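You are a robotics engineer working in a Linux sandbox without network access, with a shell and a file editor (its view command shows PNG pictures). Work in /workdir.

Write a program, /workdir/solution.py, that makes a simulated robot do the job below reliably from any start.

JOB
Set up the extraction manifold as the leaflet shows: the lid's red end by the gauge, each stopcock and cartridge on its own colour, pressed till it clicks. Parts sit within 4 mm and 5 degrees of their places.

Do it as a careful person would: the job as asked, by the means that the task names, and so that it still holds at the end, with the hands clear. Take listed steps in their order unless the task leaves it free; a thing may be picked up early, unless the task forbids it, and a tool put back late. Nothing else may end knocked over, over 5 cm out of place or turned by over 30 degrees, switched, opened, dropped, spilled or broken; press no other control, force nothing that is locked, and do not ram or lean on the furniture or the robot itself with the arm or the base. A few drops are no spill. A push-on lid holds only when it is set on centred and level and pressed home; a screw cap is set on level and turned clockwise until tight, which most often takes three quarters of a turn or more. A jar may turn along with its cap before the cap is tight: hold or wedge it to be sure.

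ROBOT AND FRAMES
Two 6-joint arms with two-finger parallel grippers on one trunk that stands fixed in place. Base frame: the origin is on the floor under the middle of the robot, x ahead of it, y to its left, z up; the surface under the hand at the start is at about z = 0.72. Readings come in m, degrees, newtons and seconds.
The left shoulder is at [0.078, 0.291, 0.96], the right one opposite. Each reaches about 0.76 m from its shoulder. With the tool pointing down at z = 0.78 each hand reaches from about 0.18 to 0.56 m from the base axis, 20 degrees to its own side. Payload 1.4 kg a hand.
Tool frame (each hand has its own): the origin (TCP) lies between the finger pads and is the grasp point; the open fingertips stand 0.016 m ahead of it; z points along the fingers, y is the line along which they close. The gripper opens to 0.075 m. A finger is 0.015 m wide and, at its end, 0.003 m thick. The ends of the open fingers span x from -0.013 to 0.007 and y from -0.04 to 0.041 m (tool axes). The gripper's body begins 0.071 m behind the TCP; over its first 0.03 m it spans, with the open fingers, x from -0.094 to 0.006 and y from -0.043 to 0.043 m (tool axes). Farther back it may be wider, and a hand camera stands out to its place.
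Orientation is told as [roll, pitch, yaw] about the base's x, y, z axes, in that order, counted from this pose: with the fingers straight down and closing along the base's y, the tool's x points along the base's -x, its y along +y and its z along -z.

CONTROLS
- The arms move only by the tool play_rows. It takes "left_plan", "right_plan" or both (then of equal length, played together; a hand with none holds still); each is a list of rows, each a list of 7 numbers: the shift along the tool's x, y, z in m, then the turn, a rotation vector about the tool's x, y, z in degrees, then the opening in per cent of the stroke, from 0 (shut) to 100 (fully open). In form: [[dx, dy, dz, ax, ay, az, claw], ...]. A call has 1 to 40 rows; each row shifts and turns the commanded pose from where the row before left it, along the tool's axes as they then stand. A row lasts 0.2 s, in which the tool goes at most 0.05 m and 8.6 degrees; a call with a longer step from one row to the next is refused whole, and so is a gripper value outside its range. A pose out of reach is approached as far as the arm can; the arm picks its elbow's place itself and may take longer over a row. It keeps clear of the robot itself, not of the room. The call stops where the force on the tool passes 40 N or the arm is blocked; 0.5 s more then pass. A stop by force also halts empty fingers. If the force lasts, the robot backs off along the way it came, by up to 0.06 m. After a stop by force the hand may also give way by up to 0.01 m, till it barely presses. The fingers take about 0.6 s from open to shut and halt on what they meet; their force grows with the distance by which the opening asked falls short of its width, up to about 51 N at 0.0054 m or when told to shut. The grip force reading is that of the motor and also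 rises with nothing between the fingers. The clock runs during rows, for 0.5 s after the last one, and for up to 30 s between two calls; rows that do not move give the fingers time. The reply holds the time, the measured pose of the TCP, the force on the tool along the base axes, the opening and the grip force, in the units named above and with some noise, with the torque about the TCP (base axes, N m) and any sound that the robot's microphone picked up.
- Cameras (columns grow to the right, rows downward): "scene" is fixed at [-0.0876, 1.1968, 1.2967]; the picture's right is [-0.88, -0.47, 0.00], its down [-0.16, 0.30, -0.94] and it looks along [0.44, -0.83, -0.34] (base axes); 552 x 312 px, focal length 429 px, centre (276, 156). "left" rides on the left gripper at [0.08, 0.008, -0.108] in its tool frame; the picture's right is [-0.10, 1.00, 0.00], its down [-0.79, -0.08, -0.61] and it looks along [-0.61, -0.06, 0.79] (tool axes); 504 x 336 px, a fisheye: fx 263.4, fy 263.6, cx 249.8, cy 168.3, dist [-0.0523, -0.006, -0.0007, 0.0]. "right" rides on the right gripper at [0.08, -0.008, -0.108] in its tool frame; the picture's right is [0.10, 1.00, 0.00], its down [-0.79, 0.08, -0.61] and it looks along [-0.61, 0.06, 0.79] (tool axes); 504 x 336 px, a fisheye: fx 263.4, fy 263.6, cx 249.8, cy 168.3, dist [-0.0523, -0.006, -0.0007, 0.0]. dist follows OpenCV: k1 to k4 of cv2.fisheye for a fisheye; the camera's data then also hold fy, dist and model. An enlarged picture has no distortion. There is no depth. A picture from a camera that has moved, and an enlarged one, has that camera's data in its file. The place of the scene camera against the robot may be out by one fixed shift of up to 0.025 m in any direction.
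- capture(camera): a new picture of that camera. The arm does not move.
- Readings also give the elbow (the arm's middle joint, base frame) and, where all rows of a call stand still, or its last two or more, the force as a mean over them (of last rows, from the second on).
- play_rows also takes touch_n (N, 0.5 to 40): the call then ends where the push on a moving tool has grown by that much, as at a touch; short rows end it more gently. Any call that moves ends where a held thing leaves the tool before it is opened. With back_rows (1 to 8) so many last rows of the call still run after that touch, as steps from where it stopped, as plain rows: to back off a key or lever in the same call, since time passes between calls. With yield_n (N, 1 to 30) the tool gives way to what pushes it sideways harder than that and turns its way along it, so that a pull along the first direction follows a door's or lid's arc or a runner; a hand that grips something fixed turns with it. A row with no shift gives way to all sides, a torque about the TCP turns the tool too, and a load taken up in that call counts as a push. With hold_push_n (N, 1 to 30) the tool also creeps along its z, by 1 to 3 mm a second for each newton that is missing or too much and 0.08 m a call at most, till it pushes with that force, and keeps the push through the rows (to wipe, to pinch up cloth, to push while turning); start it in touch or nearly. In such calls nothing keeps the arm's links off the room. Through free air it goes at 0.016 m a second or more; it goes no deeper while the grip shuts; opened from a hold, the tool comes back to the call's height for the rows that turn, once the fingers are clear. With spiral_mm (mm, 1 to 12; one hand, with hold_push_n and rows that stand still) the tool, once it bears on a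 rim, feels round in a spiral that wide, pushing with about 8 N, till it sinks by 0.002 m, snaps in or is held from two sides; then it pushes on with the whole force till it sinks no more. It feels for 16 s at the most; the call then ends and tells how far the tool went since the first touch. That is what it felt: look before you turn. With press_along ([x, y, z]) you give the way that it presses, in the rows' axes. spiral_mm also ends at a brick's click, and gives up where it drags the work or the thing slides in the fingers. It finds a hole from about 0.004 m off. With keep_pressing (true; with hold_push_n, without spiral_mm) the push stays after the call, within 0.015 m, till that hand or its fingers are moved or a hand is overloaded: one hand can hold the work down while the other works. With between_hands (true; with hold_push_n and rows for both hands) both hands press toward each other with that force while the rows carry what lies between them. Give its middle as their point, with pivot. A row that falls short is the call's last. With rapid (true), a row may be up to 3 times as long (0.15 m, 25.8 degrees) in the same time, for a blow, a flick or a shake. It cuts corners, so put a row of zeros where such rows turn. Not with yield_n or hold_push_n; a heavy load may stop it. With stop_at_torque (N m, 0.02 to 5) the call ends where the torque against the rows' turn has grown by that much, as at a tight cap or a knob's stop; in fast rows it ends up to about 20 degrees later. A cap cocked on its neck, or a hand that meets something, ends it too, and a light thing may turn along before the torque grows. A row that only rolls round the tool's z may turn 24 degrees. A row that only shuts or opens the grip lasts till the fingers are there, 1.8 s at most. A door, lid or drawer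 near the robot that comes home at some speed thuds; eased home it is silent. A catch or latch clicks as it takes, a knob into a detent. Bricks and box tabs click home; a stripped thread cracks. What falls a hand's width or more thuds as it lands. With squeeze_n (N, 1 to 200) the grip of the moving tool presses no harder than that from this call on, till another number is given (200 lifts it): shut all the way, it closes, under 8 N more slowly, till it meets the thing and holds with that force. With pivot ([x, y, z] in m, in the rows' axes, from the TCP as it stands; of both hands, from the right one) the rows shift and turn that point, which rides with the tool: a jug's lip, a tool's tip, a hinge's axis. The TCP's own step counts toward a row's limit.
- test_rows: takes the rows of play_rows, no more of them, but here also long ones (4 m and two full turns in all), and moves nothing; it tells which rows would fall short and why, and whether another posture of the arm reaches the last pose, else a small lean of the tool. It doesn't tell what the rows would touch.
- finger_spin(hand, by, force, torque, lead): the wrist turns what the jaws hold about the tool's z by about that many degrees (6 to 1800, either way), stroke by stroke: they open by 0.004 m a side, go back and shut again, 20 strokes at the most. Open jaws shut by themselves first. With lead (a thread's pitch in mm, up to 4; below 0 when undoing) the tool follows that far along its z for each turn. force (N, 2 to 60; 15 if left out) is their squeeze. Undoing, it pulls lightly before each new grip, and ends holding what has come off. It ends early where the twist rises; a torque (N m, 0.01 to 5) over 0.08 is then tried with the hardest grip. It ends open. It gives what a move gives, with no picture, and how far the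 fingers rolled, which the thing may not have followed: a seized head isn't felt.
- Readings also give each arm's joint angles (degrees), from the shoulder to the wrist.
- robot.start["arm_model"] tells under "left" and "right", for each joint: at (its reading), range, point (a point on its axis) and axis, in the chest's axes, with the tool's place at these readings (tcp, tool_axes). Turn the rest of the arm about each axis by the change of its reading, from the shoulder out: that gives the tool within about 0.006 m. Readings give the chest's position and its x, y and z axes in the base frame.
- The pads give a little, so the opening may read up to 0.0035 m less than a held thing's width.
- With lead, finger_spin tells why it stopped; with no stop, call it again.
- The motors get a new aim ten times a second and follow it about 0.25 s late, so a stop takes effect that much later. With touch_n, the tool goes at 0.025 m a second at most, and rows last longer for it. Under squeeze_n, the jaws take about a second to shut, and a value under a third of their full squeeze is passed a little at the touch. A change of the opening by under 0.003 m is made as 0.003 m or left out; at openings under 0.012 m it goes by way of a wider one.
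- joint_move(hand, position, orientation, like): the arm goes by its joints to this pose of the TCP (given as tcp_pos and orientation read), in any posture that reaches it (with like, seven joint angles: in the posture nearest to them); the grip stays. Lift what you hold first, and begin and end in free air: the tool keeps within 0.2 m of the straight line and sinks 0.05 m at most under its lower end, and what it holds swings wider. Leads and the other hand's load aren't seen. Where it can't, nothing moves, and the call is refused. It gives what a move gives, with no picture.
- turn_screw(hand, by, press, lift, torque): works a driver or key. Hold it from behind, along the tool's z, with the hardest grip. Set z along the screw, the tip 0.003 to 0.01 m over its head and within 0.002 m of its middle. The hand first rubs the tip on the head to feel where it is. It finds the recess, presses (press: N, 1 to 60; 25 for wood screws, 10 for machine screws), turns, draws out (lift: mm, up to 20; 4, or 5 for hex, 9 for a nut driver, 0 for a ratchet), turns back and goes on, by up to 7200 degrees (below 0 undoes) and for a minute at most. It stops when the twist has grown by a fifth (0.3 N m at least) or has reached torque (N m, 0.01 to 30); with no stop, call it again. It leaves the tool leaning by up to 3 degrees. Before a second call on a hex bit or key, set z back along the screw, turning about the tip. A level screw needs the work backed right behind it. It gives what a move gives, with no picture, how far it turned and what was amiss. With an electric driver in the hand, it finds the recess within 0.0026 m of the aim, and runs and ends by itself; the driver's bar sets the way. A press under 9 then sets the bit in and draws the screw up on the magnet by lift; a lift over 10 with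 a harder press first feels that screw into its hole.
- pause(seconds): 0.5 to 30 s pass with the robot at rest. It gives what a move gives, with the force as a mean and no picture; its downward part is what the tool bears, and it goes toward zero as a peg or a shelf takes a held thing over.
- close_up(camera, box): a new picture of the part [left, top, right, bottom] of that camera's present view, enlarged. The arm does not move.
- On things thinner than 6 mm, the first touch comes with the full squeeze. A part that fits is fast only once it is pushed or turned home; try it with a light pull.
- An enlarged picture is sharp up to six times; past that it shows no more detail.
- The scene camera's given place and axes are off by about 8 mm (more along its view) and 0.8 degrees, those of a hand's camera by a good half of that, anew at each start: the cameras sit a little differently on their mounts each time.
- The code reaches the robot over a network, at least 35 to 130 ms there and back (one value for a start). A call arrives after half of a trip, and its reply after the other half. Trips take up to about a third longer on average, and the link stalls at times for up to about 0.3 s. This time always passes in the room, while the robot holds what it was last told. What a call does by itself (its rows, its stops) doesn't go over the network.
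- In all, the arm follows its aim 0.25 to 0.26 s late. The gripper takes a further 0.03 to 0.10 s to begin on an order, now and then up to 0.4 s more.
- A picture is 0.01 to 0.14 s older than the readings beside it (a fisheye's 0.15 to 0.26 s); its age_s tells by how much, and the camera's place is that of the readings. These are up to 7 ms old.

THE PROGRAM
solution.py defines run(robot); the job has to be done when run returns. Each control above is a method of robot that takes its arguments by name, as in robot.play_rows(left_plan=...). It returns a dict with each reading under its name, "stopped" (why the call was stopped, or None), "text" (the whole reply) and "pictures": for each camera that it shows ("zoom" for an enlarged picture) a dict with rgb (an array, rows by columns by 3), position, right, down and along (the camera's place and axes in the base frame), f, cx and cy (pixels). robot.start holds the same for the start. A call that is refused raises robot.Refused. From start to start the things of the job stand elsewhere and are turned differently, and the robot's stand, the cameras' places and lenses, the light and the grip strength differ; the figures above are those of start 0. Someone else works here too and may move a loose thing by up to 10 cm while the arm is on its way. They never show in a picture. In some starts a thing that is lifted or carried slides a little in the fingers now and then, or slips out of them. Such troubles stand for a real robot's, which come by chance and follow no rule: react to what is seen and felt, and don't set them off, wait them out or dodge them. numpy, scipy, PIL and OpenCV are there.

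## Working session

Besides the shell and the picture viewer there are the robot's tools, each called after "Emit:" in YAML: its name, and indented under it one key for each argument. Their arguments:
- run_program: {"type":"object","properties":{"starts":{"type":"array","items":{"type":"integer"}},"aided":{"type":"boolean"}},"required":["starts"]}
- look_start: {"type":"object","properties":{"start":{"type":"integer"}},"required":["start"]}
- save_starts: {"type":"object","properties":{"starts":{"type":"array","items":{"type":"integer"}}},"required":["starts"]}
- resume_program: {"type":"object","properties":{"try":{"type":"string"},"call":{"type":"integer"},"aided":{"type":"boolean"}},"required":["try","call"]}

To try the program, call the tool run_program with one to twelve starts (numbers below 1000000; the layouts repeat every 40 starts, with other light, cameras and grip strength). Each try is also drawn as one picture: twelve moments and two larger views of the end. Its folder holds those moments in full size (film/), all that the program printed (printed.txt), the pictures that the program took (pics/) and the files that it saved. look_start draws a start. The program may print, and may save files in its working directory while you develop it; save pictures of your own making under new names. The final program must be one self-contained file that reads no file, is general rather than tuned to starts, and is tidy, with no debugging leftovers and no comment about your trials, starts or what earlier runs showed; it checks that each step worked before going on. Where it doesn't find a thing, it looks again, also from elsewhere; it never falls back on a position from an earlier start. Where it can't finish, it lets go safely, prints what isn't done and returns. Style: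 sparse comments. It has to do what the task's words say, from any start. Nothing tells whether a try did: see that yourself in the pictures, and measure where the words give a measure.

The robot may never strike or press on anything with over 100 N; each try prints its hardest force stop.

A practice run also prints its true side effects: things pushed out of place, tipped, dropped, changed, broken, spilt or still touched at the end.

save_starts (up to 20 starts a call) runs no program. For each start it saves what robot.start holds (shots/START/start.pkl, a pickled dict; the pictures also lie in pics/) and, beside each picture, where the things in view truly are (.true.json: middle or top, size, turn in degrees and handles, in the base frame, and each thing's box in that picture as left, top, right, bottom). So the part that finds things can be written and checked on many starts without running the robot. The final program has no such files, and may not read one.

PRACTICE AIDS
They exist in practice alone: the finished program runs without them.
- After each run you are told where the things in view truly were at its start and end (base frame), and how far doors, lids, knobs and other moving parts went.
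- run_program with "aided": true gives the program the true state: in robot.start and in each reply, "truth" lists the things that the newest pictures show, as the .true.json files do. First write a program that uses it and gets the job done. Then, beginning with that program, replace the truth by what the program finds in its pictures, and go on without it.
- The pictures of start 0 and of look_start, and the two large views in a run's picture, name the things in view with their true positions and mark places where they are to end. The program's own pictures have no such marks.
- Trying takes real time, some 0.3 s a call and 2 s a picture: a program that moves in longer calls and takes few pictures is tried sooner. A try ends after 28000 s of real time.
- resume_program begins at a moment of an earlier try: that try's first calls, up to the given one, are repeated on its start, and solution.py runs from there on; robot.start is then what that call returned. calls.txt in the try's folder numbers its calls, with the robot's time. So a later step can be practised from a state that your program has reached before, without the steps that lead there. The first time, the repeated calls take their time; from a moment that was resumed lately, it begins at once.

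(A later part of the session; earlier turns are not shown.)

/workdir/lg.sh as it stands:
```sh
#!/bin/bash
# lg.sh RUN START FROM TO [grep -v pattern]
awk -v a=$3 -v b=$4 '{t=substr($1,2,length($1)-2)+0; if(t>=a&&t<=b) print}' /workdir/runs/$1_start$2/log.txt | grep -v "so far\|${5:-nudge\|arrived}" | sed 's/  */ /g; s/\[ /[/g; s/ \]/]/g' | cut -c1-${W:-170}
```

```bash
cd /workdir; cat src/70_bench.py src/72_eyes.py
```

```text
# ---------------------------------------------------------------- what the robot knows of the bench

SURVEY = np.array([
    (57, 48, 48, 80, 122, 31), (50, 20, 100, 45, 115, -10), (57, -10, 141, 19, 134, -69), (45, 25, 96, 60, 130, -107),
    (23, 18, 92, 54, 99, -104), (5, 0, 100, 72, 88, -15), (-29, -25, 145, 39, 60, 106), (-28, 6, 116, 37, 61, 108),
    (-41, 19, 99, 55, 55, 70), (-50, 0, 105, 68, 70, 0)]) * DEG
PARKED = np.array([-50, -22, 112, 75, 90, 0]) * DEG
PARTS = ("stopcock", "cartridge")


class Bench:
    def __init__(self, robot):
        self.robot = robot
        self.arms = [Arm(robot, side) for side in SIDES]
        self.arms[0].other, self.arms[1].other = self.arms[::-1]
        self.things, self.posts, self.shoved, self.marks, self.outline = [], [], [], np.zeros((0, 3)), None

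    def the(self, kind, colour=UNKNOWN):
        return next((t for t in self.things if t.kind == kind and t.colour == colour), None)

    def others(self, *these):
        return [t for t in self.things if t not in these and not t.lost]

    def space(self, *without, arm=None):
        """All that is in the way but these things; given an arm, the other arm too."""
        other = arm_solids(arm.other, arm.other.q) if arm else []
        return Space([BODY] + [t.hull for t in self.others(*without)] + self.posts + other, self.outline)

    def hemming(self, thing, within):
        """The racks, and the tank, that a part on the bench lies this close to."""
        fixtures = [t for t in self.others(thing) if t.kind in SIGNS and t.kind not in WEIGHT and thing.kind in LYING and not thing.host]
        return [t for t in fixtures if Space([t.hull]).clearance(thing.corners[None], np.zeros(8), 0.1)[0] < within]

    def stack(self, thing):
        """The thing and all that rests on it."""
        return [thing] + [u for t in self.things if t.host is thing for u in self.stack(t)]

    def relocate(self, thing, place):
        change = place @ inv(thing.pose)
        for t in self.stack(thing):
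            t.pose = change @ t.pose

    # -- pictures

    def view(self, picture, arm):
        other = arm.other
        centres, radii = arm_spheres(other, other.q[None], other.gap)
        return View(picture, arm, (centres[0], radii + 0.001))

    def picture(self, arm):
        return self.view(self.robot.capture(camera=arm.side)["pictures"][arm.side], arm)

    def zoom(self, arm, points, margin):
        """An enlarged picture of these points and a margin round them."""
        local = apply(inv(arm.tool @ arm.mount), points)
        pixels = arm.lens.project(local)
        low, high = pixels.min(0), pixels.max(0)
        size = max((high - low).max() + 2 * margin * arm.lens.f[0] / norm(local).mean(), 84)
        if size > 260:
            return self.picture(arm)
        corner = np.clip((low + high - size) / 2, 0, arm.lens.size - size - 1)
        box = [int(v) for v in (*corner, *(corner + size))]
        return self.view(self.robot.close_up(camera=arm.side, box=box)["pictures"]["zoom"], arm)

    # -- the first look round

    def survey(self):
        views = [View(self.robot.start["pictures"][arm.side], arm) for arm in self.arms]
        for arm in self.arms:
            arm.anchor()
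        for goals in zip(SURVEY, SURVEY[::-1]):
            before = [arm.motor for arm in self.arms]
            play({arm: arm.rows(arm.aims_for(arm.joint_path(q, arm.q, 1) + [q] * 3)) for arm, q in zip(self.arms, goals)})
            for arm, motor in zip(self.arms, before):
                arm.learn(motor)
                views.append(self.picture(arm))
        self.interpret(views)

    def interpret(self, views):
        marks = calibrate(self.arms, views)
        for arm in self.arms:
            arm.cast = bench_cast([v for v in views if v.arm is arm])
        overhead = Overhead(views, BENCH)
        for kind in SIGNS:
            found = find_big(kind, overhead, self.things)
            if found and found.quality > 0.3:
                self.things.append(found.thing)
        for colour in range(6):
            fits = find_lying(PARTS, colour, overhead, self.things)
            for kind in PARTS:
                if self.the(kind + " rack"):
                    fits += find_standing(kind, colour, overhead, self.the(kind + " rack"), self.things)
                found = best([f for f in fits if f.thing.kind == kind and f.thing.centre[0] < 0.7])
                if found and found.quality > 0.35:
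                    self.things.append(found.thing)
        if not self.things:
            raise Failed("nothing was found on the bench")
        self.level(views, marks)
        self.outline = cv2.convexHull(np.float32([t.corners[:, :2] for t in self.things]).reshape(-1, 2))[:, 0]
        self.count_vials()
        self.marks = marks[(marks > (0.24, -0.9, TABLE + 0.012)).all(1) & (marks < (0.95, 0.9, 1.05)).all(1)]
        self.fence()

    def count_vials(self):
        rack = self.the("vial rack")
        if rack and not rack.lost and not self.the("vial"):
            self.things += [Thing("vial", rack.pose @ flat(x, 0, SEAT["vial"], 0), UNKNOWN, rack, SUNK["vial"]) for x in row(0.04)]

    def fence(self):
        """Landmarks that belong to none of the job's things are kept away from."""
        self.posts = []
        self.marks = self.marks[self.space().clearance(self.marks[:, None], np.zeros(1), 0.03) > 0.025]
        self.posts = posts_under(self.marks)

    def level(self, views, marks):
        """Turns the robot's frame so that what rests on the bench rests at its height."""
        feet = [t.at() for t in self.things if t.kind in SIGNS]
        for part in (t for t in self.things if t.axis[2] < 0.5):
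            loose = spread_matrix((0.005, 0.01, 0.01), (0.3, 0.01, 0.6), frame_along(part.axis, EZ))
            part.pose = fit([part], loose, best_views(part, views, 8), self.others(part), 0.003).thing.pose
            feet += [part.at(LYING[part.kind][0]) - LYING[part.kind][1] * EZ] * 2
        middle = np.array([0.45, 0, TABLE])
        feet = np.array(feet).reshape(-1, 3) - middle
        X = np.c_[feet[:, :2], np.ones(len(feet))]
        by_x, by_y, height = np.linalg.solve(X.T @ X + np.diag([0.01, 0.01, 0.1]), X.T @ feet[:, 2])
        change = shifted(turned(np.eye(4), (-by_y, by_x, 0), middle), -height * EZ)
        marks[:] = apply(change, marks)
        for arm in self.arms:
            arm.base = change @ arm.base
        for thing in self.things:
            thing.pose = rested(replace(thing, pose=change @ thing.pose))


def rested(thing):
    """The nearest pose in which the thing rests on the bench or stands in its rack."""
    if thing.kind in LYING and thing.axis[2] < 0.7:
        x, y, _ = thing.at(LYING[thing.kind][0])
        roll = yaw_of(frame_along(thing.axis, EZ).T @ thing.pose[:3, :3])
        return laid(thing.kind, thing.colour, x, y, math.atan2(thing.axis[1], thing.axis[0]), roll, TABLE).pose
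    return flat(*thing.centre[:2], TABLE + SEAT.get(thing.kind, 0), yaw_of(thing.pose))
# ---------------------------------------------------------------- moving the arms, and looking again

GOOD = {"tank": 0.24, "carrier": 0.42, "lid": 0.42, "vial": 0.31, "stopcock": 0.28, "cartridge": 0.34,
        "vial rack": 0.3, "stopcock rack": 0.3, "cartridge rack": 0.3}
LOOKOUTS = np.array([(x, y, TABLE) for x in (0.35, 0.57) for y in (-0.46, -0.22, 0.02, 0.26, 0.5)])
RETREATS = PARKED + np.outer((75, 50, 25, 0), (DEG, 0, 0, 0, 0, 0))


class Barred(Failed):
    """No way was found for the arm, and it has not moved."""


class Missing(Failed):
    def __init__(self, thing):
        super().__init__(f"the {thing} is not where it was")
        thing.lost = True


def resting(thing):
    """How well the pose of a thing at rest is known, as seen from a hand."""
    spin = 0.3 if thing.kind == "stopcock" else 0.01
    if thing.kind not in LYING:
        return spread_matrix((0.004, 0.004, 0.003), (0.007, 0.007, 0.02))
    if thing.upright:
        return spread_matrix((0.004, 0.004, 0.003), (0.025, 0.025, spin))
    return spread_matrix((0.003, 0.006, 0.006), (0.2, 0.015, spin), frame_along(thing.axis, EZ))


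def in_hand(arm):
    """A held thing lies midway between the pads, and may have slid or swung along them."""
    if arm.held.kind in LYING:
        prior = spread_matrix((0.003, 0.0006, 0.003), (0.02, 0.08, 0.02), arm.tool[:3, :3])
    else:
        prior = spread_matrix((0.003, 0.001, 0.003), (0.06, 0.08, 0.02), arm.held.pose[:3, :3])
    if arm.held.kind == "stopcock":
        spin = np.outer(*[np.r_[0, 0, 0, arm.held.axis]] * 2)
        prior = (np.eye(6) - spin) @ prior @ (np.eye(6) - spin) + spin / 0.2 ** 2
    lever = np.eye(6)
    lever[:3, 3:] = -skew(apply(arm.tool, PADS) - arm.held.centre)
    return lever.T @ prior @ lever


def wedged(carrier, tank, end):
    """The carrier with one end down in the tank and the other on its rim."""
    return Thing(carrier.kind, tank.pose @ pose(turn(1, -end * 27 * DEG), (end * 0.016, 0, 0.064)))


def trusted(found):
    return found.quality > GOOD[found.thing.kind] + 3 / (found.count + 10)


def miscoloured(found, others):
    """Whether a part of another colour suits the pictures much better."""
    def worth(colour):
        guess = replace(found.thing, colour=colour)
        return sum(o.scores().sum() for view in found.views for o in outlines_of([guess], view, others, 0.002))

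    return found.thing.kind in PARTS and found.quality < 0.7 and max(map(worth, range(6))) > 1.4 * worth(found.thing.colour)


def fit_pair(groups, priors, views, others, anchor):
    """Fits two groups of things in the views of one or both hands; the anchor group ties the cameras together."""
    def place(k, seen_in):
        found = pinpoint(groups[k], priors[k], seen_in, others + groups[1 - k])
        if trusted(found):
            groups[k] = [t.moved(found.thing.pose @ inv(groups[k][0].pose)) for t in groups[k]]

    groups, views = list(groups), list(views)
    place(anchor, views[-1:])
    if len(views) > 1:
        seen = locate(groups[anchor], spread_matrix(0.004, 0.01), views[:1], others + groups[1 - anchor])
        views[0] = views[0].moved(inv(seen.change))
    place(1 - anchor, views)
    return fit_all(groups, priors + [LOOSE, FIXED][-len(views):], views, others, 0.002)


class Eyes(Bench):
    def go(self, arm, goal, gap=None):
        around = self.space(arm.held, arm=arm), max(arm.gap, gap or 0), load_of(arm)
        hubs = RETREATS[around[0].clearance(*arm_spheres(arm, RETREATS, *around[1:]), 0.03) > 0.025]
        for stops in [arm.q, goal], *([arm.q, hub, goal] for hub in hubs):
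            legs = [clear_path(arm, a, b, *around) for a, b in zip(stops, stops[1:])]
            if all(legs):
                break
        else:
            raise Barred("no free way for the arm")
        path = [arm.q]
        for q in sum(legs, []):
            if span(path[-1], q) > 0:
                path += arm.joint_path(q, path[-1], 0.8 if arm.weight else 1.1) + [q]
        note("travel", arm.side, len(path), goal / DEG)
        aims, before = arm.aims_for(path[1:] + [goal] * 2), arm.motor
        rows = arm.rows(aims[:len(aims) // 2])
        if gap and not arm.held:
            arm.set_gap(gap)
        if play({arm: rows + arm.rows(aims[len(aims) // 2:])}):
            raise Failed("the arm was stopped on its way")
        if span(arm.q, goal) > 0.06 and abs(arm.stray).max() < 2.2 * DEG:
            raise Failed("the arm fell short")
        if abs(arm.stray).max() > 2.2 * DEG:
            arm.anchor()
            arm.follow([goal], False)
        else:
            arm.learn(before)
        note("arrived", (arm.q - goal) / DEG)

    def travel(self, arm, goal, gap=None):
        """Takes the arm through free air to these joint angles; the other arm makes way."""
        other = arm.other
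        sweep = arm_spheres(arm, np.linspace(arm.q, goal, 12), max(arm.gap, gap or 0), load_of(arm))
        clear = (q for q in [other.q, *RETREATS] if Space(arm_solids(other, q)).clearance(*sweep, 0.04).min() > 0.028)
        aside = next(clear, PARKED)
        if span(other.q, aside) > 0.03:
            self.go(other, aside)
        self.go(arm, goal, gap)

    def withdraw(self, arm):
        """Lifts the hand straight up till it is clear of everything."""
        heights = np.arange(0, 0.15, 0.01)
        q, slack = reachable(arm, shifted(arm.tool, heights[:, None] * EZ))
        spheres = arm_spheres(arm, q, arm.gap, load_of(arm))
        tight = (self.space(arm.held).clearance(*spheres) < 0.008) | (headroom(*spheres) < 0.04)
        if tight[0]:
            arm.rise(heights[tight & (slack > -3 * DEG)].max(initial=0) + 0.01)

    def watch(self, arms, point, worth):
        """Takes one of these hands to the worthiest place from which its camera sees the point."""
        choices = []
        for arm in arms:
            other, camera = arm.other, arm.tool @ arm.mount
            q, eyes = vantages(arm, point)
            if unit(apply(inv(camera), point)) @ (0, -0.3, 0.95) > 0.95:
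                q, eyes = np.r_[q, [arm.q]], np.r_[eyes, [camera[:3, 3]]]
            score = worth(eyes - point) - 0.3 * span(q, arm.q) + 0.15 * (span(q, arm.q) == 0)
            centres, radii = arm_spheres(other, other.q[None], other.gap)
            for spot in point + np.outer((0, 0.012), EZ):
                score -= 0.7 * (self.space(other.held).solids.cast(spot, unit(eyes - spot))[0] < norm(eyes - spot))
            order = np.argsort(-score)
            order = order[in_sight(eyes[order], point, centres[0], radii + 0.003)][:600]
            score[order] -= 0.4 * ~in_sight(eyes[order], point + 0.012 * EZ, centres[0], radii + 0.001)
            order = order[np.argsort(-score[order])][:300]
            if len(order):
                spheres = arm_spheres(arm, q[order], arm.gap if arm.held else STROKE, load_of(arm))
                room = self.space(arm.held, arm=arm).clearance(*spheres, 0.04)
                choices += [(score[k], arm, q[k]) for k in order[(room > 0.03) & (headroom(*spheres) > 0.12)][:48:8]]
        for score, arm, q in sorted(choices, key=lambda choice: -choice[0]):
            note("watch", arm.side, score)
            with suppress(Barred):
                if span(q, arm.q) > 0:
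                    (self.go if arm.other.held else self.travel)(arm, q, STROKE)
                return arm
        return None

    # -- measuring

    def forget_corrections(self):
        for arm in self.arms:
            arm.correct(-arm.bias)

    def adopt(self, thing, place, arms):
        """Takes over a measured pose. A small shift is put down to the arms; returns their correction."""
        shift = replace(thing, pose=place).centre - thing.centre
        excess = shift * (1, 1, 0) * max(1 - 0.004 / (norm(shift[:2]) + 1e-9), 0)
        self.relocate(thing, shifted(place, -shift))
        self.relocate(thing.root, shifted(thing.root.pose, excess))
        for arm in arms:
            arm.correct(excess - shift)
        return pose(None, excess - shift)

    def spot(self, arm, thing, earlier=()):
        """Checks a resting thing's pose from where the hand is, and that of a rack that it lies close to."""
        views = [*earlier, self.zoom(arm, thing.corners, 0.015)]
        found = pinpoint([thing], resting(thing), views, self.others(thing))
        if thing.kind in LYING and not thing.upright and found.quality < 0.65:
            about = replace(thing, pose=turned(thing.pose, math.pi * EZ, thing.at(LYING[thing.kind][0])))
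            found = best([found, pinpoint([about], resting(about), views, self.others(thing))])
        note_fit("spot", [thing], [found], self.others(thing))
        if not trusted(found) or miscoloured(found, self.others(thing)):
            raise Missing(thing)
        view = views[-1].moved(self.adopt(thing, found.thing.pose, [arm]))
        for rack in (t for t in self.hemming(thing, 0.015) if t.kind != "tank"):
            found = locate([rack], resting(rack), [view], self.others(rack))
            note_fit("rack", [rack], [found], self.others(rack))
            if found.quality > 0.5:
                self.relocate(rack, found.thing.pose)
        return view

    def spot_lid(self, arm, lid):
        """Finds how the loose lid lies on the tank: level, or with either side dropped in."""
        views, others = [self.zoom(arm, lid.corners, 0.015)], self.others(lid)
        level = flat(*lid.at()[:2], lid.host.at(0.1135)[2], yaw_of(lid.pose))
        prior = spread_matrix((0.005, 0.005, 0.005), (0.025, 0.025, 0.015), level[:3, :3])
        found = best([locate([replace(lid, pose=level @ pose(turn(0, roll * DEG)))], prior, views, others) for roll in (0, -5, 5)])
        note_fit("lid", [lid], [found], others)
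        if not trusted(found):
            raise Missing(lid)
        self.relocate(lid, found.thing.pose)

    def check_hold(self, arm):
        thing = arm.held
        found = locate([thing], in_hand(arm), [self.zoom(arm, thing.corners, 0.01)], self.others(thing))
        note_fit("hold", [thing], [found], self.others(thing))
        if trusted(found):
            arm.hold(thing, found.thing.pose)

    def sight(self, arm, helper, thing, station):
        """Measures a thing and its station's host in the same pictures, and returns the thing's pose if it was seen."""
        host, points = station.host, np.r_[thing.corners, [station.mouth]]
        groups = [[thing], [host.host, host] if host.kind == "stopcock" else [host]]
        host, others = groups[1][0], self.others(*groups[0], *groups[1])
        priors = [in_hand(arm) if arm.held else resting(thing), resting(host)]
        views = [self.zoom(a, points, 0.015) for a in (helper, arm) if a]
        tries = []
        for anchor in [0] if host.kind == "tank" else [1, 0]:
            if not tries or any(len(s) > 40 and s.mean() < 0.4 for found in tries[0] for s in found.scores):
                tries.append(fit_pair(groups, priors, views, others, anchor))
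        fits = max(tries, key=lambda pair: pair[0].quality + pair[1].quality)
        note_fit("sight", [thing, host], fits, others, groups[1][1:])
        if fits[1].quality < 0.7 * GOOD[host.kind] and (host.kind != "tank" or fits[1].count > 60):
            raise Missing(host)
        if trusted(fits[0]) and arm.held:
            spin = flat(0, 0, 0, spin_between(thing.pose, fits[0].thing.pose))
            arm.hold(thing, fits[0].thing.pose)
            if thing.kind in LYING and (station.free_turn or reachable(arm, arm.tool_for(station, station.depth))[1] < -3 * DEG):
                station.local = station.local @ spin
        if helper:
            helper.correct(apply(fits[0].views[0].pose @ inv(views[0].pose), station.mouth) - station.mouth)
        correction = self.adopt(host, fits[1].thing.pose, [a for a in (helper, arm) if a]) if trusted(fits[1]) else np.eye(4)
        return correction @ fits[0].thing.pose if trusted(fits[0]) else None

    # -- searching

    def search(self, thing, holes=()):
        """Looks for a lost thing: where it last was, then all over the bench. A stack is told by its top."""
        stack = self.stack(thing)
        for t in stack:
            t.lost = False
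        thing = max([thing] + [t for t in stack if t.kind in SIGNS and t.fast], key=lambda t: t.centre[2])
        thing.lost, last = True, thing.centre * (1, 1, 0) + TABLE * EZ
        arms = [arm for arm in self.arms if not arm.weight]
        for arm in (arm for arm in self.arms if arm.weight):
            with suppress(Barred):
                self.travel(arm, RETREATS[1])
        for point in [last, *sorted(LOOKOUTS, key=lambda p: norm(p - last))]:
            views = []
            for angle in np.array([0, 120, 240]) * DEG:
                aside = heading(angle + math.atan2(point[1], point[0]))
                arm = self.watch(arms, point + 0.05 * aside + 0.05 * EZ, lambda way: -6 * norm(way - 0.1 * aside - 0.26 * EZ))
                if arm:
                    views.append(self.picture(arm))
            found = views and self.recognise(thing, holes, views, point)
            note_search(thing, found, views, self.others(thing))
            if found and found.quality > GOOD[thing.kind] + 0.05:
                if thing.kind in SIGNS and thing.fast:
                    root = thing.root
                    self.relocate(root, rested(root.moved(found.thing.pose @ inv(thing.pose))))
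                else:
                    self.relocate(thing, found.thing.pose)
                    thing.host, thing.depth = found.thing.host, found.thing.depth
                thing.lost = False
                self.count_vials()
                self.fence()
                return
        raise Stuck(f"the {thing} is nowhere to be seen")

    def recognise(self, thing, holes, views, point):
        """The best fit of a lost thing to views of the bench round this point."""
        def overhead(floor=TABLE):
            half = 0.25 if thing.kind in SIGNS or thing.host else 0.18
            return Overhead(views, (point[:2] - half, point[:2] + half), floor)

        def big(one, floor=TABLE):
            beside = [t for t in self.others(*self.stack(one.root)) if t.kind in SIGNS and one.kind not in WEIGHT]
            found = find_big(one.kind, overhead(floor), beside)
            if found and one.kind not in ("lid", "tank") and found.thing.pose[:3, 0] @ one.pose[:3, 0] < 0:
                found.thing.pose = found.thing.pose @ flat(0, 0, 0, math.pi)
            return found

        def near(kind):
            return [t for t in others if t.kind == kind and norm((t.centre - point)[:2]) < 0.22]

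        others, fits = self.others(*self.stack(thing)), []
        if thing.kind in WEIGHT and not thing.fast:
            inside = [0.009] * (thing.kind == "carrier")
            floors = [TABLE] + [tank.at(height)[2] for tank in near("tank") for height in [0.114] + inside]
            guesses = [found.thing for floor in floors for found in [big(thing, floor)] if found]
            guesses += [wedged(thing, tank, end) for tank in near("tank") for end in (-1, 1) if inside]
            fits = [self.lodged(guess, views) for guess in guesses]
        elif thing.kind in SIGNS:
            fits = [big(thing, thing.at()[2] if thing.fast else TABLE)]
        else:
            rack = thing.host and "rack" in thing.host.kind and big(thing.host)
            if rack and trusted(rack):
                self.relocate(thing.host, rack.thing.pose)
            for floor in [TABLE] + [lid.at(0.015)[2] for lid in near("lid")]:
                fits += find_lying([thing.kind], thing.colour, overhead(floor), others)
        for hole in (h for h in holes if thing.kind in LYING and norm((h.mouth - point)[:2]) < 0.2):
            guess = Thing(thing.kind, hole.seat, thing.colour, hole.host, hole.depth + hole.drop)
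            fits.append(pinpoint([guess], resting(guess), views, others))
        return best([f for f in fits if f and all(norm(t.centre - f.thing.centre) > 0.01 for t in others)])

    def lodged(self, guess, views):
        """A carrier or lid may rest aslant on something, and in or on the tank."""
        loose = spread_matrix((0.008, 0.008, 0.01), (0.12, 0.06, 0.04), guess.pose[:3, :3])
        found, aslant, tank = fit([guess], resting(guess), views, [], 0.002), locate([guess], loose, views, []), self.the("tank")
        found = aslant if aslant.quality > found.quality + 0.08 else found
        x, y, z = apply(inv(tank.pose), found.thing.at())
        if abs(x) < 0.12 and abs(y) < 0.05:
            found.thing.host, found.thing.depth = tank, max(EXTENT["tank"][2] - z, 0)
        return found
```

```bash
cd /workdir; W=200 ./lg.sh 028 39 875 1420 "nudge\|arrived\|travel\|watch" | head -170
```

```text
[877] fit85 sight yellow stopcock q0.73 0.76/126 0.72/141 [2.74 2.39 0.32] [-0.74 0.53 -0.1]
[877] fit85 sight lid q0.63 0.71/556 0.54/453 [4.55 -2.43 -0.27] [0.09 -1.19 -0.47]
[877] seat 0.04578 lid -30 0
[881] fit86 sight yellow stopcock q0.70 0.77/117 0.67/162 [-0.26 -0.25 -0.04] [0.4 -0.15 -0.99]
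[881] fit86 sight lid q0.59 0.67/544 0.39/220 [-0.91 1.76 1.78] [-0.08 0.83 0.1]
[888] aimed 5 [0.43 0.4] [-0.58 1.15 -0.89]
[888] fit87 sight yellow stopcock q0.74 0.81/114 0.71/164 [-0.41 -0.26 -0.11] [-0.25 0.26 0.08]
[888] fit87 sight lid q0.57 0.68/543 0.35/238 [-0.94 0.04 -0.45] [0.3 0.5 -0.26]
[893] aimed 3 [-0.17 -0.24] [-1.26 1.05 -0.17]
[895] dipped [-0.19 -0.87 -1.83]
[896] PECK stopcock lid 0 [-0.92 -1.96 -11.43]
[898] lowered [-0.43 -1.15 -0.98]
[901] leave 0 -0.05 -0.1 -0.3 -2
[902] fit88 sight yellow stopcock q0.63 0.74/138 0.56/167 [3.54 -0.77 1.67] [-0.98 0.59 0.2]
[902] fit88 sight lid q0.65 0.72/541 0.58/482 [4.89 -1.78 -0.62] [0.06 -1.56 0.87]
[902] SEATED yellow stopcock [0. -1.27 2.27] [-1.26 -2.02 -0.69]
[902] leg left 3.635 tilt 45 [3.02 -11.28 37.36] w0.013 to lid [0.61 0.06 0.85]
[912] fit89 spot yellow stopcock q0.69 [-1.63 -1. 3.59] [-0.54 1.02 1.13]
[914] fit90 spot yellow stopcock q0.68 0.70/237 0.68/244 [0.33 0.68 0.08] [0.05 -0.02 0.38]
[916] aimed 1 [0.42 0.82] [0.23 -0.16 -0.26]
[918] aimed 0 [0.88 0.91] [0.13 -0.34 -0.33]
[923] shut 0.0117 [-1.16 0. -0.9] -0.3498
[925] fit91 hold yellow stopcock q0.53 [0.24 0.37 0.54] [0.09 0.06 0.04]
[925] seat 3.615 lid 0 0
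[932] fit92 sight yellow stopcock q0.59 0.76/60 0.55/165 [0.18 0.01 -0.09] [-0.25 -0.14 1.11]
[932] fit92 sight lid q0.73 0.72/580 0.76/405 [-2.33 -0.99 2.1] [-0.03 0.56 0.39]
[937] aimed 3 [0.01 0.32] [-0.1 0.09 0.47]
[937] fit93 sight yellow stopcock q0.56 0.69/59 0.54/176 [-0.13 -0.07 0.04] [0.23 -0.14 -0.24]
[937] fit93 sight lid q0.75 0.72/573 0.79/398 [0.28 0.06 0.36] [-0.11 0.06 0.18]
[944] aimed 5 [0.47 -0.94] [0.1 0.56 -0.91]
[945] dipped [-0.9 0.76 -1.1]
[947] PECK stopcock lid 0 [-0.3 1.28 -10.22]
[948] press 8 10.95 [-2.14 -0.82 -1.17] None
[950] press 14 11.04 [-4.3 -0.23 -4.22] None
[951] SAYS stopped in row 4 (left hand): the arm was blocked; the commanded pose is now the measured one
[951] anchored left True [0. 0.09 -0.4 -0.05 0.08 -0.01]
[951] anchored right True [-0.06 -0.26 -0.08 0.09 -0.01 -0.13]
[951] press 18 10.85 [-1.63 -1.75 0.29] stopped in row 4 (left hand): the arm was blocked; the commanded pose is now the measured one
[956] SAYS heard: snap
[956] SAYS stopped in row 7 (left hand): the arm was blocked; the commanded pose is now the measured one
[956] anchored left True [0.02 0.14 -0.22 -0.06 -0.12 0.09]
[956] anchored right True [-0.06 -0.26 -0.08 0.09 -0.01 -0.13]
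[956] press 23 10.92 [-1.15 -1.68 0.26] stopped in row 7 (left hand): the arm was blocked; the commanded pose is now the measured one
[960] leave 0 -0.05 -0.1 -0.3 -2
[962] CHECKPOINT yellow stopcock call 576 cpu 106 wall 1565
[962] == green stopcock 0 5
[962] leg right 12.99 tilt -60 [9.19 -5.3 45.73] w0.013 to None [0.44 0.01 0.73]
[973] fit94 spot green stopcock q0.73 [0.23 0.77 0.4] [-2.23 1.3 0.09]
[973] fit95 rack stopcock rack q0.92 [2.47 -0.9 -1.49] [0.02 -0.08 -0.01]
[975] fit96 spot green stopcock q0.69 0.74/222 0.66/221 [0.13 0.21 -0.2] [-0.07 0.05 -0.01]
[975] fit97 rack stopcock rack q0.81 [0.01 -0.7 0.41] [-0.05 -0. -0.19]
[977] aimed 1 [-0.08 -0.07] [-0.05 0.19 0.07]
[979] aimed 1 [0.18 0.06] [0.04 -0.07 0.08]
[983] shut 0.0111 [-0.92 0. -0.76] -0.119
[984] fit98 hold green stopcock q0.34 [1.48 -0.81 3.75] [8.62 -4.64 -0.09]
[984] seat 20.37 stopcock rack -157.5 0
[994] fit99 sight green stopcock q0.54 0.68/124 0.40/104 [0.18 0.71 -1.88] [-0.69 -0.16 0.55]
[994] fit99 sight stopcock rack q0.79 0.81/184 0.79/127 [1.64 0.91 0.15] [0.02 0.14 1.07]
[994] seat 2.443 None 60 0
[1009] lowered [0.16 0.56 1.94]
[1012] leave 0 -0.05 -0.1 -0.3 -2
[1013] leg right 7.583 tilt 62 [11.41 -4.73 41.9] w0.013 to lid [0.61 0.03 0.85]
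[1023] fit100 spot green stopcock q0.80 [-0.87 -1.58 -0.99] [13.52 -8.1 -2.18]
[1023] leg right 5.753 tilt 70 [12.01 -1.58 40.38] w0.013 to lid [0.61 0.03 0.85]
[1028] fit101 spot green stopcock q0.76 0.82/193 0.72/212 [-0.45 0.5 0.01] [0.99 -0.45 0.14]
[1029] aimed 1 [-1.01 0.47] [-0.16 0.16 0.14]
[1032] aimed 1 [-0.31 1.35] [0.05 -0.11 0.14]
[1035] shut 0.0114 [-0.29 -0. -1.79] -0.01678
[1036] fit102 hold green stopcock q0.64 [0.94 -0.78 0.21] [-7.63 5.3 -0.11]
[1036] seat 6.506 lid 0 0
[1047] fit103 sight green stopcock q0.60 0.63/119 0.59/145 [0.29 1.15 0.26] [-0.21 0.16 -32.64]
[1047] fit103 sight lid q0.64 0.75/559 0.53/531 [-0.86 -2.09 -0.] [-0.19 -0.13 -0.6]
[1047] seat 12.11 None -150 0
[1061] lowered [0.24 0.2 -0.52]
[1064] leave 0 -0.05 -0.1 -0.3 -2
[1065] leg left 9.653 tilt -50 [7.77 5.96 39.6] w0.013 to stopcock rack [0.42 -0.13 0.73]
[1074] fit104 spot green stopcock q0.72 [2.07 0.23 2.9] [-10.72 18.43 1.3]
[1074] leg right 9.702 tilt 80 [10.93 2.93 38.44] w0.013 to lid [0.61 0.03 0.85]
[1083] fit105 spot green stopcock q0.66 [2.63 -1.06 -1.14] [-7.76 13.64 0.04]
[1085] fit106 spot green stopcock q0.74 0.74/203 0.75/203 [0.64 0.27 0.2] [9.11 -14.69 -0.27]
[1085] aimed 0 [0.47 0.74] [0.14 -0.02 -0.14]
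[1088] aimed 1 [0.16 0.48] [0.07 0.15 -0.1]
[1091] shut 0.0112 [-0.03 -0. -1.45] -0.1914
[1093] fit107 hold green stopcock q0.80 [0.38 -0.78 1.29] [-2.41 -1.83 0.25]
[1093] seat 0.412 lid -60 0
[1104] fit108 sight green stopcock q0.51 0.58/167 0.45/146 [2.12 2.43 1.22] [-0.68 0.18 -0.31]
[1104] fit108 sight lid q0.69 0.69/535 0.70/187 [1.76 -0.81 1.1] [0.15 0.74 -0.58]
[1108] aimed 2 [-0.11 0.19] [0.37 -0.46 0.31]
[1110] dipped [-0.54 0.43 -1.2]
[1111] PECK stopcock lid 0 [-0.84 -0.92 -10.15]
[1112] lowered [-0.5 -0.29 0.05]
[1115] leave 0 -0.05 -0.1 -0.3 -2
[1117] fit109 sight green stopcock q0.66 0.66/168 0.68/141 [-1.88 -0.5 1.76] [-0.67 0.17 -0.27]
[1117] fit109 sight lid q0.58 0.67/522 0.38/216 [-2.33 -0.85 -0.2] [-0.06 0.55 0.74]
[1117] SEATED green stopcock [-0.11 -0.07 1.94] [0.71 0.05 -1.01]
[1117] leg left 4.354 tilt 70 [6.06 -10.49 37.88] w0.013 to lid [0.61 0.03 0.85]
[1131] fit110 spot green stopcock q0.65 [-2.13 -2.11 3.07] [0.86 0.93 -2.14]
[1133] fit111 spot green stopcock q0.63 0.67/193 0.60/173 [0.03 -0.16 -0.08] [0.26 -0.01 -0.05]
[1136] aimed 2 [0.68 -0.69] [-0.37 -0.01 -0.09]
[1138] aimed 0 [0.23 -1.19] [-0.67 -0.65 -0.14]
[1141] shut 0.0117 [-0.47 -0. 0.55] -0.8598
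[1142] fit112 hold green stopcock q0.70 [-0.03 -0.04 -0.01] [-1.58 -1.72 -0.69]
[1142] seat 5.78 lid 0 0
[1154] fit113 sight green stopcock q0.60 0.65/75 0.59/147 [1.65 1.14 -0.04] [0.03 -0.2 0.29]
[1154] fit113 sight lid q0.66 0.76/569 0.55/437 [-0.99 0.48 1.75] [-0.05 -1.24 0.42]
[1154] seat 4.384 lid 0 0
[1168] fit114 sight green stopcock q0.58 0.68/75 0.56/151 [2.9 1.51 -0.07] [0.25 -0.02 -0.96]
[1168] fit114 sight lid q0.66 0.73/575 0.56/427 [2.71 1.75 0.08] [0.15 -0.23 0.19]
[1168] seat 5.397 lid 0 0
[1181] fit115 sight green stopcock q0.59 0.58/81 0.62/152 [-2.92 -1.58 -0.05] [-0.24 0.35 1.34]
[1181] fit115 sight lid q0.65 0.71/595 0.56/428 [-3.48 -2.94 -0.31] [0.01 0.01 0.34]
[1189] aimed 2 [0.22 -0.2] [0.19 -0.35 -1.04]
[1189] fit116 sight green stopcock q0.63 0.67/83 0.63/144 [-0.3 -0.18 -0.01] [0.28 -0.53 -0.05]
[1189] fit116 sight lid q0.66 0.74/568 0.58/428 [-0.42 -0.08 0.14] [0.04 -0.01 0.2]
[1189] aimed 0 [-0.05 -0.19] [-0.03 0.17 -0.78]
[1194] dipped [0.11 -0.3 -6.4]
[1198] PECK stopcock lid 0 [0.9 0.79 -10.1]
[1201] press 8 11.1 [0.07 -1. -1.44] None
[1204] press 14 11.12 [-1.53 -1.64 -3.99] None
[1207] SAYS heard: snap
[1207] SAYS stopped in row 10 (left hand): the arm was blocked; the commanded pose is now the measured one
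[1207] anchored left True [0.03 -0.31 0.34 -0.36 -0.05 0.05]
[1207] anchored right True [-0. -0.32 0.18 -0.24 0. -0.]
[1207] press 18 11.13 [0.39 -1.17 0.88] stopped in row 10 (left hand): the arm was blocked; the commanded pose is now the measured one
[1215] leave -3.251 -2.892 -1.875 -0.918 -2.036
[1218] CHECKPOINT green stopcock call 691 cpu 138 wall 1931
[1218] == blue stopcock 0 5
[1218] leg right 8.913 tilt 80 [13.8 -1.82 38.44] w0.013 to lid [0.61 -0.01 0.85]
[1232] fit117 spot blue stopcock q0.84 [1.19 -1.86 0.26] [-0.61 -0.55 0.49]
[1234] fit118 spot blue stopcock q0.84 0.86/212 0.85/212 [-0.94 1.68 -0.27] [0.08 0.15 -0.02]
[1234] aimed 0 [-0.41 0.75] [-0.29 0.3 -0.02]
[1236] aimed 0 [0.18 1.1] [-0.1 0.08 -0.04]
[1240] shut 0.0118 [-1.47 0. -0.82] -0.05445
[1242] fit119 hold blue stopcock q0.80 [-0.23 0.57 1.02] [-0.12 -0.23 0.27]
[1242] seat 5.713 lid 0 0
[1252] fit120 sight blue stopcock q0.72 0.75/144 0.73/136 [0.14 0.48 0.08] [0.13 0. -0.79]
[1252] fit120 sight lid q0.67 0.71/585 0.56/167 [-3.67 -2.05 1.38] [0.38 0.48 -0.19]
[1259] aimed 5 [1.19 -0.47] [-0.01 -0.2 -0.03]
[1259] fit121 sight blue stopcock q0.77 0.72/148 0.88/101 [-0.02 0.23 0.16] [-0.34 -0.27 0.]
[1259] fit121 sight lid q0.72 0.69/572 0.82/196 [6.76 -0.4 -4.42] [-2.68 0.11 -3.16]
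[1265] aimed 5 [-0.07 -0.09] [-2.21 -1.17 -0.92]
[1267] dipped [0.99 -0.1 1.17]
[1268] PECK stopcock lid 0 [2.04 -0.7 -1.44]
[1270] fit122 sight blue stopcock q0.70 0.73/144 0.70/93 [-0.02 0.18 0.06] [-0.1 0.33 -3.23]
[1270] fit122 sight lid q0.73 0.72/552 0.77/196 [0.37 0.1 0.2] [0.01 -0.2 -0.26]
[1276] aimed 5 [-1.44 -0.75] [-2.89 1.82 0.09]
[1276] fit123 sight blue stopcock q0.71 0.77/141 0.67/130 [0.06 -0.43 -0.25] [-0.09 -0.44 2.97]
[1276] fit123 sight lid q0.73 0.72/550 0.77/194 [0.24 -0.43 -0.77] [-0.26 0.24 -0.42]
[1282] aimed 5 [0.68 0.4] [-3.2 -1.7 -1.29]
[1284] dipped [0.55 0.09 1.41]
[1285] PECK stopcock lid 1 [1.74 -1.09 -1.35]
[1287] fit124 sight blue stopcock q0.69 0.69/144 0.74/72 [-0.04 0.31 0.25] [0.13 0.27 -2.49]
[1287] fit124 sight lid q0.72 0.73/552 0.74/231 [-0.67 -0.15 1.15] [0.44 -0.05 0.61]
[1293] aimed 5 [-2.18 -0.23] [-3.02 2.14 -0.71]
[1293] fit125 sight blue stopcock q0.72 0.75/143 0.71/140 [0.11 -0.35 -0.18] [-0.29 -0.06 2.58]
[1293] fit125 sight lid q0.69 0.75/522 0.50/156 [1.25 -0.77 -0.95] [-0.14 0.36 -0.68]
[1298] aimed 3 [-0.01 0.46] [-2.87 -2.07 -1.49]
[1299] dipped [1.31 -0.78 1.33]
[1301] PECK stopcock lid 2 [2.55 -1.51 -1.01]
[1302] fit126 sight blue stopcock q0.71 0.72/144 0.73/78 [-0.06 0.44 0.24] [-0.14 0.33 -2.95]
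[1302] fit126 sight lid q0.72 0.72/548 0.75/218 [-0.02 0.29 -0.] [-0.26 -0. 0.13]
[1309] aimed 5 [0.52 -0.08] [-3.77 0.42 -1.]
[1309] fit127 sight blue stopcock q0.77 0.74/147 0.86/95 [0.04 -0.35 -0.21] [0.09 -0.42 3.17]
[1309] fit127 sight lid q0.72 0.71/569 0.74/222 [0.76 -0.22 -0.51] [-0.23 -0.19 -0.29]
[1316] aimed 5 [0.48 0.23] [-4.46 -2.56 -2.61]
[1317] dipped [-1.64 -0.47 1.46]
[1318] PECK stopcock lid 3 [-0.73 -1.25 -0.87]
[1320] fit128 sight blue stopcock q0.73 0.72/149 0.78/88 [0.03 0.41 0.11] [-0.19 -0.01 0.09]
[1320] fit128 sight lid q0.69 0.72/562 0.64/269 [-1.01 0.47 0.67] [0.29 0.04 0.6]
[1326] aimed 5 [-0.48 0.06] [-1.42 0.11 -1.18]
```

```bash
cd /workdir; ls runs/028_start39 | head -20; ls runs/028_start39 | wc -l; ls runs/028_start39/film; head -40 runs/028_start39/log.txt | cut -c1-170; cat t102.py
```

```text
calls.txt
cp_1219.7.pkl
cp_129.1.pkl
cp_1358.6.pkl
cp_184.1.pkl
cp_229.6.pkl
cp_279.2.pkl
cp_333.2.pkl
cp_380.2.pkl
cp_435.7.pkl
cp_583.7.pkl
cp_64.1.pkl
cp_773.1.pkl
cp_844.3.pkl
cp_963.5.pkl
f001_spot0.jpg
f002_spot0.jpg
f002_spot1.jpg
f003_hold0.jpg
f004_sight0.jpg
431
00_0s.png
01_78s.png
02_135s.png
03_242s.png
04_380s.png
05_599s.png
06_875s.png
07_1083s.png
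08_1331s.png
09_1728s.png
10_2132s.png
11_2502s.png
[0] anchored left True [ 0.   -0.02  0.02 -0.07 -0.    0.  ]
[0] anchored right True [ 0.04 -0.    0.    0.01  0.07  0.01]
[43] things 23
[43] CHECKPOINT survey call 33 cpu 20 wall 159
[43] == carrier 0 2.2
[43] leg left 10.22 tilt 40 [28.41  2.26 70.02] w0.032 to tank [0.61 0.04 0.76]
[43] travel left 20 [ -18.83   69.24   35.07   66.71   47.67 -102.53]
[72] arrived [ 0.25 -0.06 -0.02 -0.21  0.25  0.29]
[72] fit1 spot carrier q0.85 [-2.12 -0.92  0.93] [0.15 0.36 0.11]
[76] fit2 spot carrier q0.89 0.87/195 0.93/219 [0.45 1.13 0.35] [ 0.17  0.08 -0.01]
[76]   nudge [2.43 1.92] [ 0.34 -0.4   0.05] by [ 0.    0.    0.   -0.74  0.36  0.17]
[78] aimed 1 [ 0.09 -0.33] [-0.13 -0.04 -0.39]
[80]   nudge [1.86 0.28] [-0.07 -0.3  -0.32] by [ 0.    0.    0.   -0.49 -0.11 -0.15]
[81] aimed 1 [ 0.43 -0.31] [-0.26  0.21 -0.05]
[88] shut 0.0334 [ 0.37 -0.    0.51] -0.294
[91] fit3 hold carrier q0.89 [ 0.14 -0.92  0.51] [-0.23  1.05 -0.19]
[91] seat 4.913 tank 180 0.03
[91] travel right 11 [ 25. -22. 112.  75.  90.   0.]
[94] arrived [ 0.35 -0.64  0.23  0.08  0.02  0.4 ]
[94] travel left 24 [ 17.12  53.44  47.47  47.46  56.97 -71.02]
[101] arrived [ 0.07 -0.35  0.56 -0.96 -0.37  0.07]
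[101] watch right 0.2688
[101] travel right 13 [ 24.99  12.67 107.5   14.31  79.    72.17]
[105] arrived [ 0.02  0.02 -0.05  0.16 -0.09 -0.12]
[105] fit4 sight carrier q0.84 0.84/786 0.90/218 [-0.08  0.03 -0.06] [0.1  0.08 0.01]
[105] fit4 sight tank q0.61 0.61/152 0.69/35 [-1.88  1.87  1.65] [ 0.16  0.36 -0.45]
[108]   nudge [ 0.14 -3.09] [-0.22 -1.61 -0.09] by [ 0.36  0.    0.91 -1.2   0.2  -0.21]
[108]   nudge [-1.07  1.64] [-0.5  -0.6   0.44] by [ 0.    0.    0.51 -0.24  0.26  0.26]
[110]   nudge [-1.37  1.01] [-0.58 -0.38  0.27] by [0.   0.   0.   0.23 0.09 0.2 ]
[110] aimed 3 [-1.64  1.06] [-0.57 -0.34  0.27]
[114] tilting [-1  1] [ 5.88 -8.58  0.72] [-8.17 -2.89 -0.24]
[115] tilting [-1  1] [-5.61 -3.04  0.47] [-7.4  -2.08 -0.47]
[117] tilting [-1  1] [-6.81 -3.8  -4.49] [-7.4   0.58 -0.63]
[119] tilting [-1  1] [-7.55  3.69 -9.63] [-7.29  1.2  -0.78]
[120] tilting [-1  1] [ -3.12   2.63 -26.98] [ 0.23 -0.48 -0.44]
[122] fit5 hold carrier q0.82 [ 0.42  0.23 -0.36] [ 0.69 -0.41  0.33]
[122] sunk [-36.4  -36.17 -32.43 -32.2 ]
[124] lowered [ 3.05 -2.74  8.85]
[126] leave 0 -0.05 -0.1 -0.3 -2
[127] fit6 sight carrier q0.91 1.00/105 0.88/146 [-0.13  0.97  0.23] [ 0.06 -0.1  -0.32]
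from dev import *
import sys
cp=sorted(glob.glob(f'runs/{sys.argv[1]}/cp_*.pkl'),key=lambda s:float(s.split('_')[-1][:-4]))
t=float(sys.argv[2])
J=restore(None,[c for c in cp if float(c.split('_')[-1][:-4])<=t][-1])
# top view map
def px(p): return (int(500-p[1]*900), int(720-p[0]*900))
im=np.full((560,1000,3),255,np.uint8)
cols=[(255,0,0),(255,140,0),(200,200,0),(0,160,0),(0,0,255),(160,0,200)]
for p in J.posts:
    c=p.pose[0,:3,3]; cv2.circle(im,px(c),int(p.size[0,0]*900),(180,180,180),1); cv2.putText(im,f"{(c[2]+p.size[0,2]-.72)*1000:.0f}",px(c),0,.3,(90,90,90))
for t in J.things:
    h=cv2.convexHull(np.int32([px(p) for p in t.corners])); cv2.polylines(im,[h],True,cols[t.colour] if 0<=t.colour<6 else (0,0,0),1)
cv2.polylines(im,[np.int32([px(p) for p in J.outline])],True,(0,200,200),1)
for s in SIDES: cv2.circle(im,px(shoulder(s)+(.05,0,0)),5,(0,0,0),-1)
show([im],'a',1)
```

```bash
cd /workdir; W=200 ./lg.sh 028 39 1326 1440 "nudge\|arrived\|travel\|watch" | head -40; ls runs/028_start39 | grep "f1[23][0-9]"; python3 t102.py 028_start39 600
```

```text
[1326] aimed 5 [-0.48 0.06] [-1.42 0.11 -1.18]
[1326] fit129 sight blue stopcock q0.70 0.65/142 0.87/68 [0. -0.14 0.02] [0.15 -0.13 0.16]
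[1326] fit129 sight lid q0.72 0.70/599 0.81/195 [-1.03 0.46 -0.07] [0.2 0.04 0.17]
[1333] aimed 5 [-1.94 -0.26] [-0.73 -0.22 -0.33]
[1334] dipped [2.83 0.98 1.52]
[1336] PECK stopcock lid 4 [3.78 1.15 -1.12]
[1337] fit130 sight blue stopcock q0.69 0.76/127 0.66/139 [-0.04 0.09 0.09] [0.3 0.06 -2.44]
[1337] fit130 sight lid q0.63 0.73/528 0.30/160 [2.45 -0.54 -0.33] [-0.39 -0.3 -1.05]
[1342] aimed 3 [-0.03 -0.31] [0.25 0.81 -0.74]
[1342] fit131 sight blue stopcock q0.65 0.72/142 0.60/143 [0.01 -0.11 -0.07] [-0.05 -0.07 2.79]
[1342] fit131 sight lid q0.68 0.76/546 0.38/142 [-3.18 -0.24 2.25] [1.29 -0.09 1.88]
[1347] aimed 2 [-0.34 -0.16] [1.54 -0.63 -0.97]
[1348] dipped [-0.63 -1.11 0.78]
[1350] PECK stopcock lid 5 [-1.33 -0.87 -9.26]
[1351] press 8 10.07 [-0.85 -0.95 -0.95] None
[1353] SAYS heard: snap
[1353] press 14 10.14 [-2. -1.28 -5.61] None
[1356] leave 0 -0.05 -0.1 -0.3 -2
[1358] CHECKPOINT blue stopcock call 803 cpu 155 wall 2162
[1358] == purple stopcock 0 5
[1358] leg right 8.932 tilt 80 [13.8 -1.82 38.44] w0.013 to lid [0.61 -0.05 0.85]
[1367] fit132 spot purple stopcock q0.01 [0.14 1.57 -0.08] [-19.3 -69.37 0.25]
[1367] TROUBLE the purple stopcock is not where it was [0.32 -0.27 0.73]
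[1379] fit133 search purple stopcock q0.12 0.01/25 0.24/27 [91.13 96.13 22.34] [-18.43 105.57 -96.56]
[1390] fit134 search purple stopcock q0.07 0.07/25 0.01/29 0.14/31 [86.99 92.48 24.32] [-14.28 107.76 -99.88]
[1406] fit135 search purple stopcock q0.13 0.16/25 [96.76 -26.44 21.65] [-29.67 98.98 -87.19]
[1428] fit136 search purple stopcock q0.26 0.35/25 0.23/21 0.26/25 [89.06 -22.47 15.98] [-89.53 10.76 14.46]
f120_sight0.jpg
f120_sight1.jpg
f121_sight0.jpg
f121_sight1.jpg
f122_sight0.jpg
f122_sight1.jpg
f123_sight0.jpg
f123_sight1.jpg
f124_sight0.jpg
f124_sight1.jpg
f125_sight0.jpg
f125_sight1.jpg
f126_sight0.jpg
f126_sight1.jpg
f127_sight0.jpg
f127_sight1.jpg
f128_sight0.jpg
f128_sight1.jpg
f129_sight0.jpg
f129_sight1.jpg
f130_sight0.jpg
f130_sight1.jpg
f131_sight0.jpg
f131_sight1.jpg
f132_spot0.jpg
f133_search0.jpg
f133_search1.jpg
f133_search2.jpg
f134_search0.jpg
f134_search1.jpg
f134_search2.jpg
f135_search0.jpg
f135_search1.jpg
f135_search2.jpg
f136_search0.jpg
f136_search1.jpg
f136_search2.jpg
f137_search0.jpg
f137_search1.jpg
f137_search2.jpg
f138_search0.jpg
f138_search1.jpg
f138_search2.jpg
f139_search0.jpg
f139_search1.jpg
f139_search2.jpg
```

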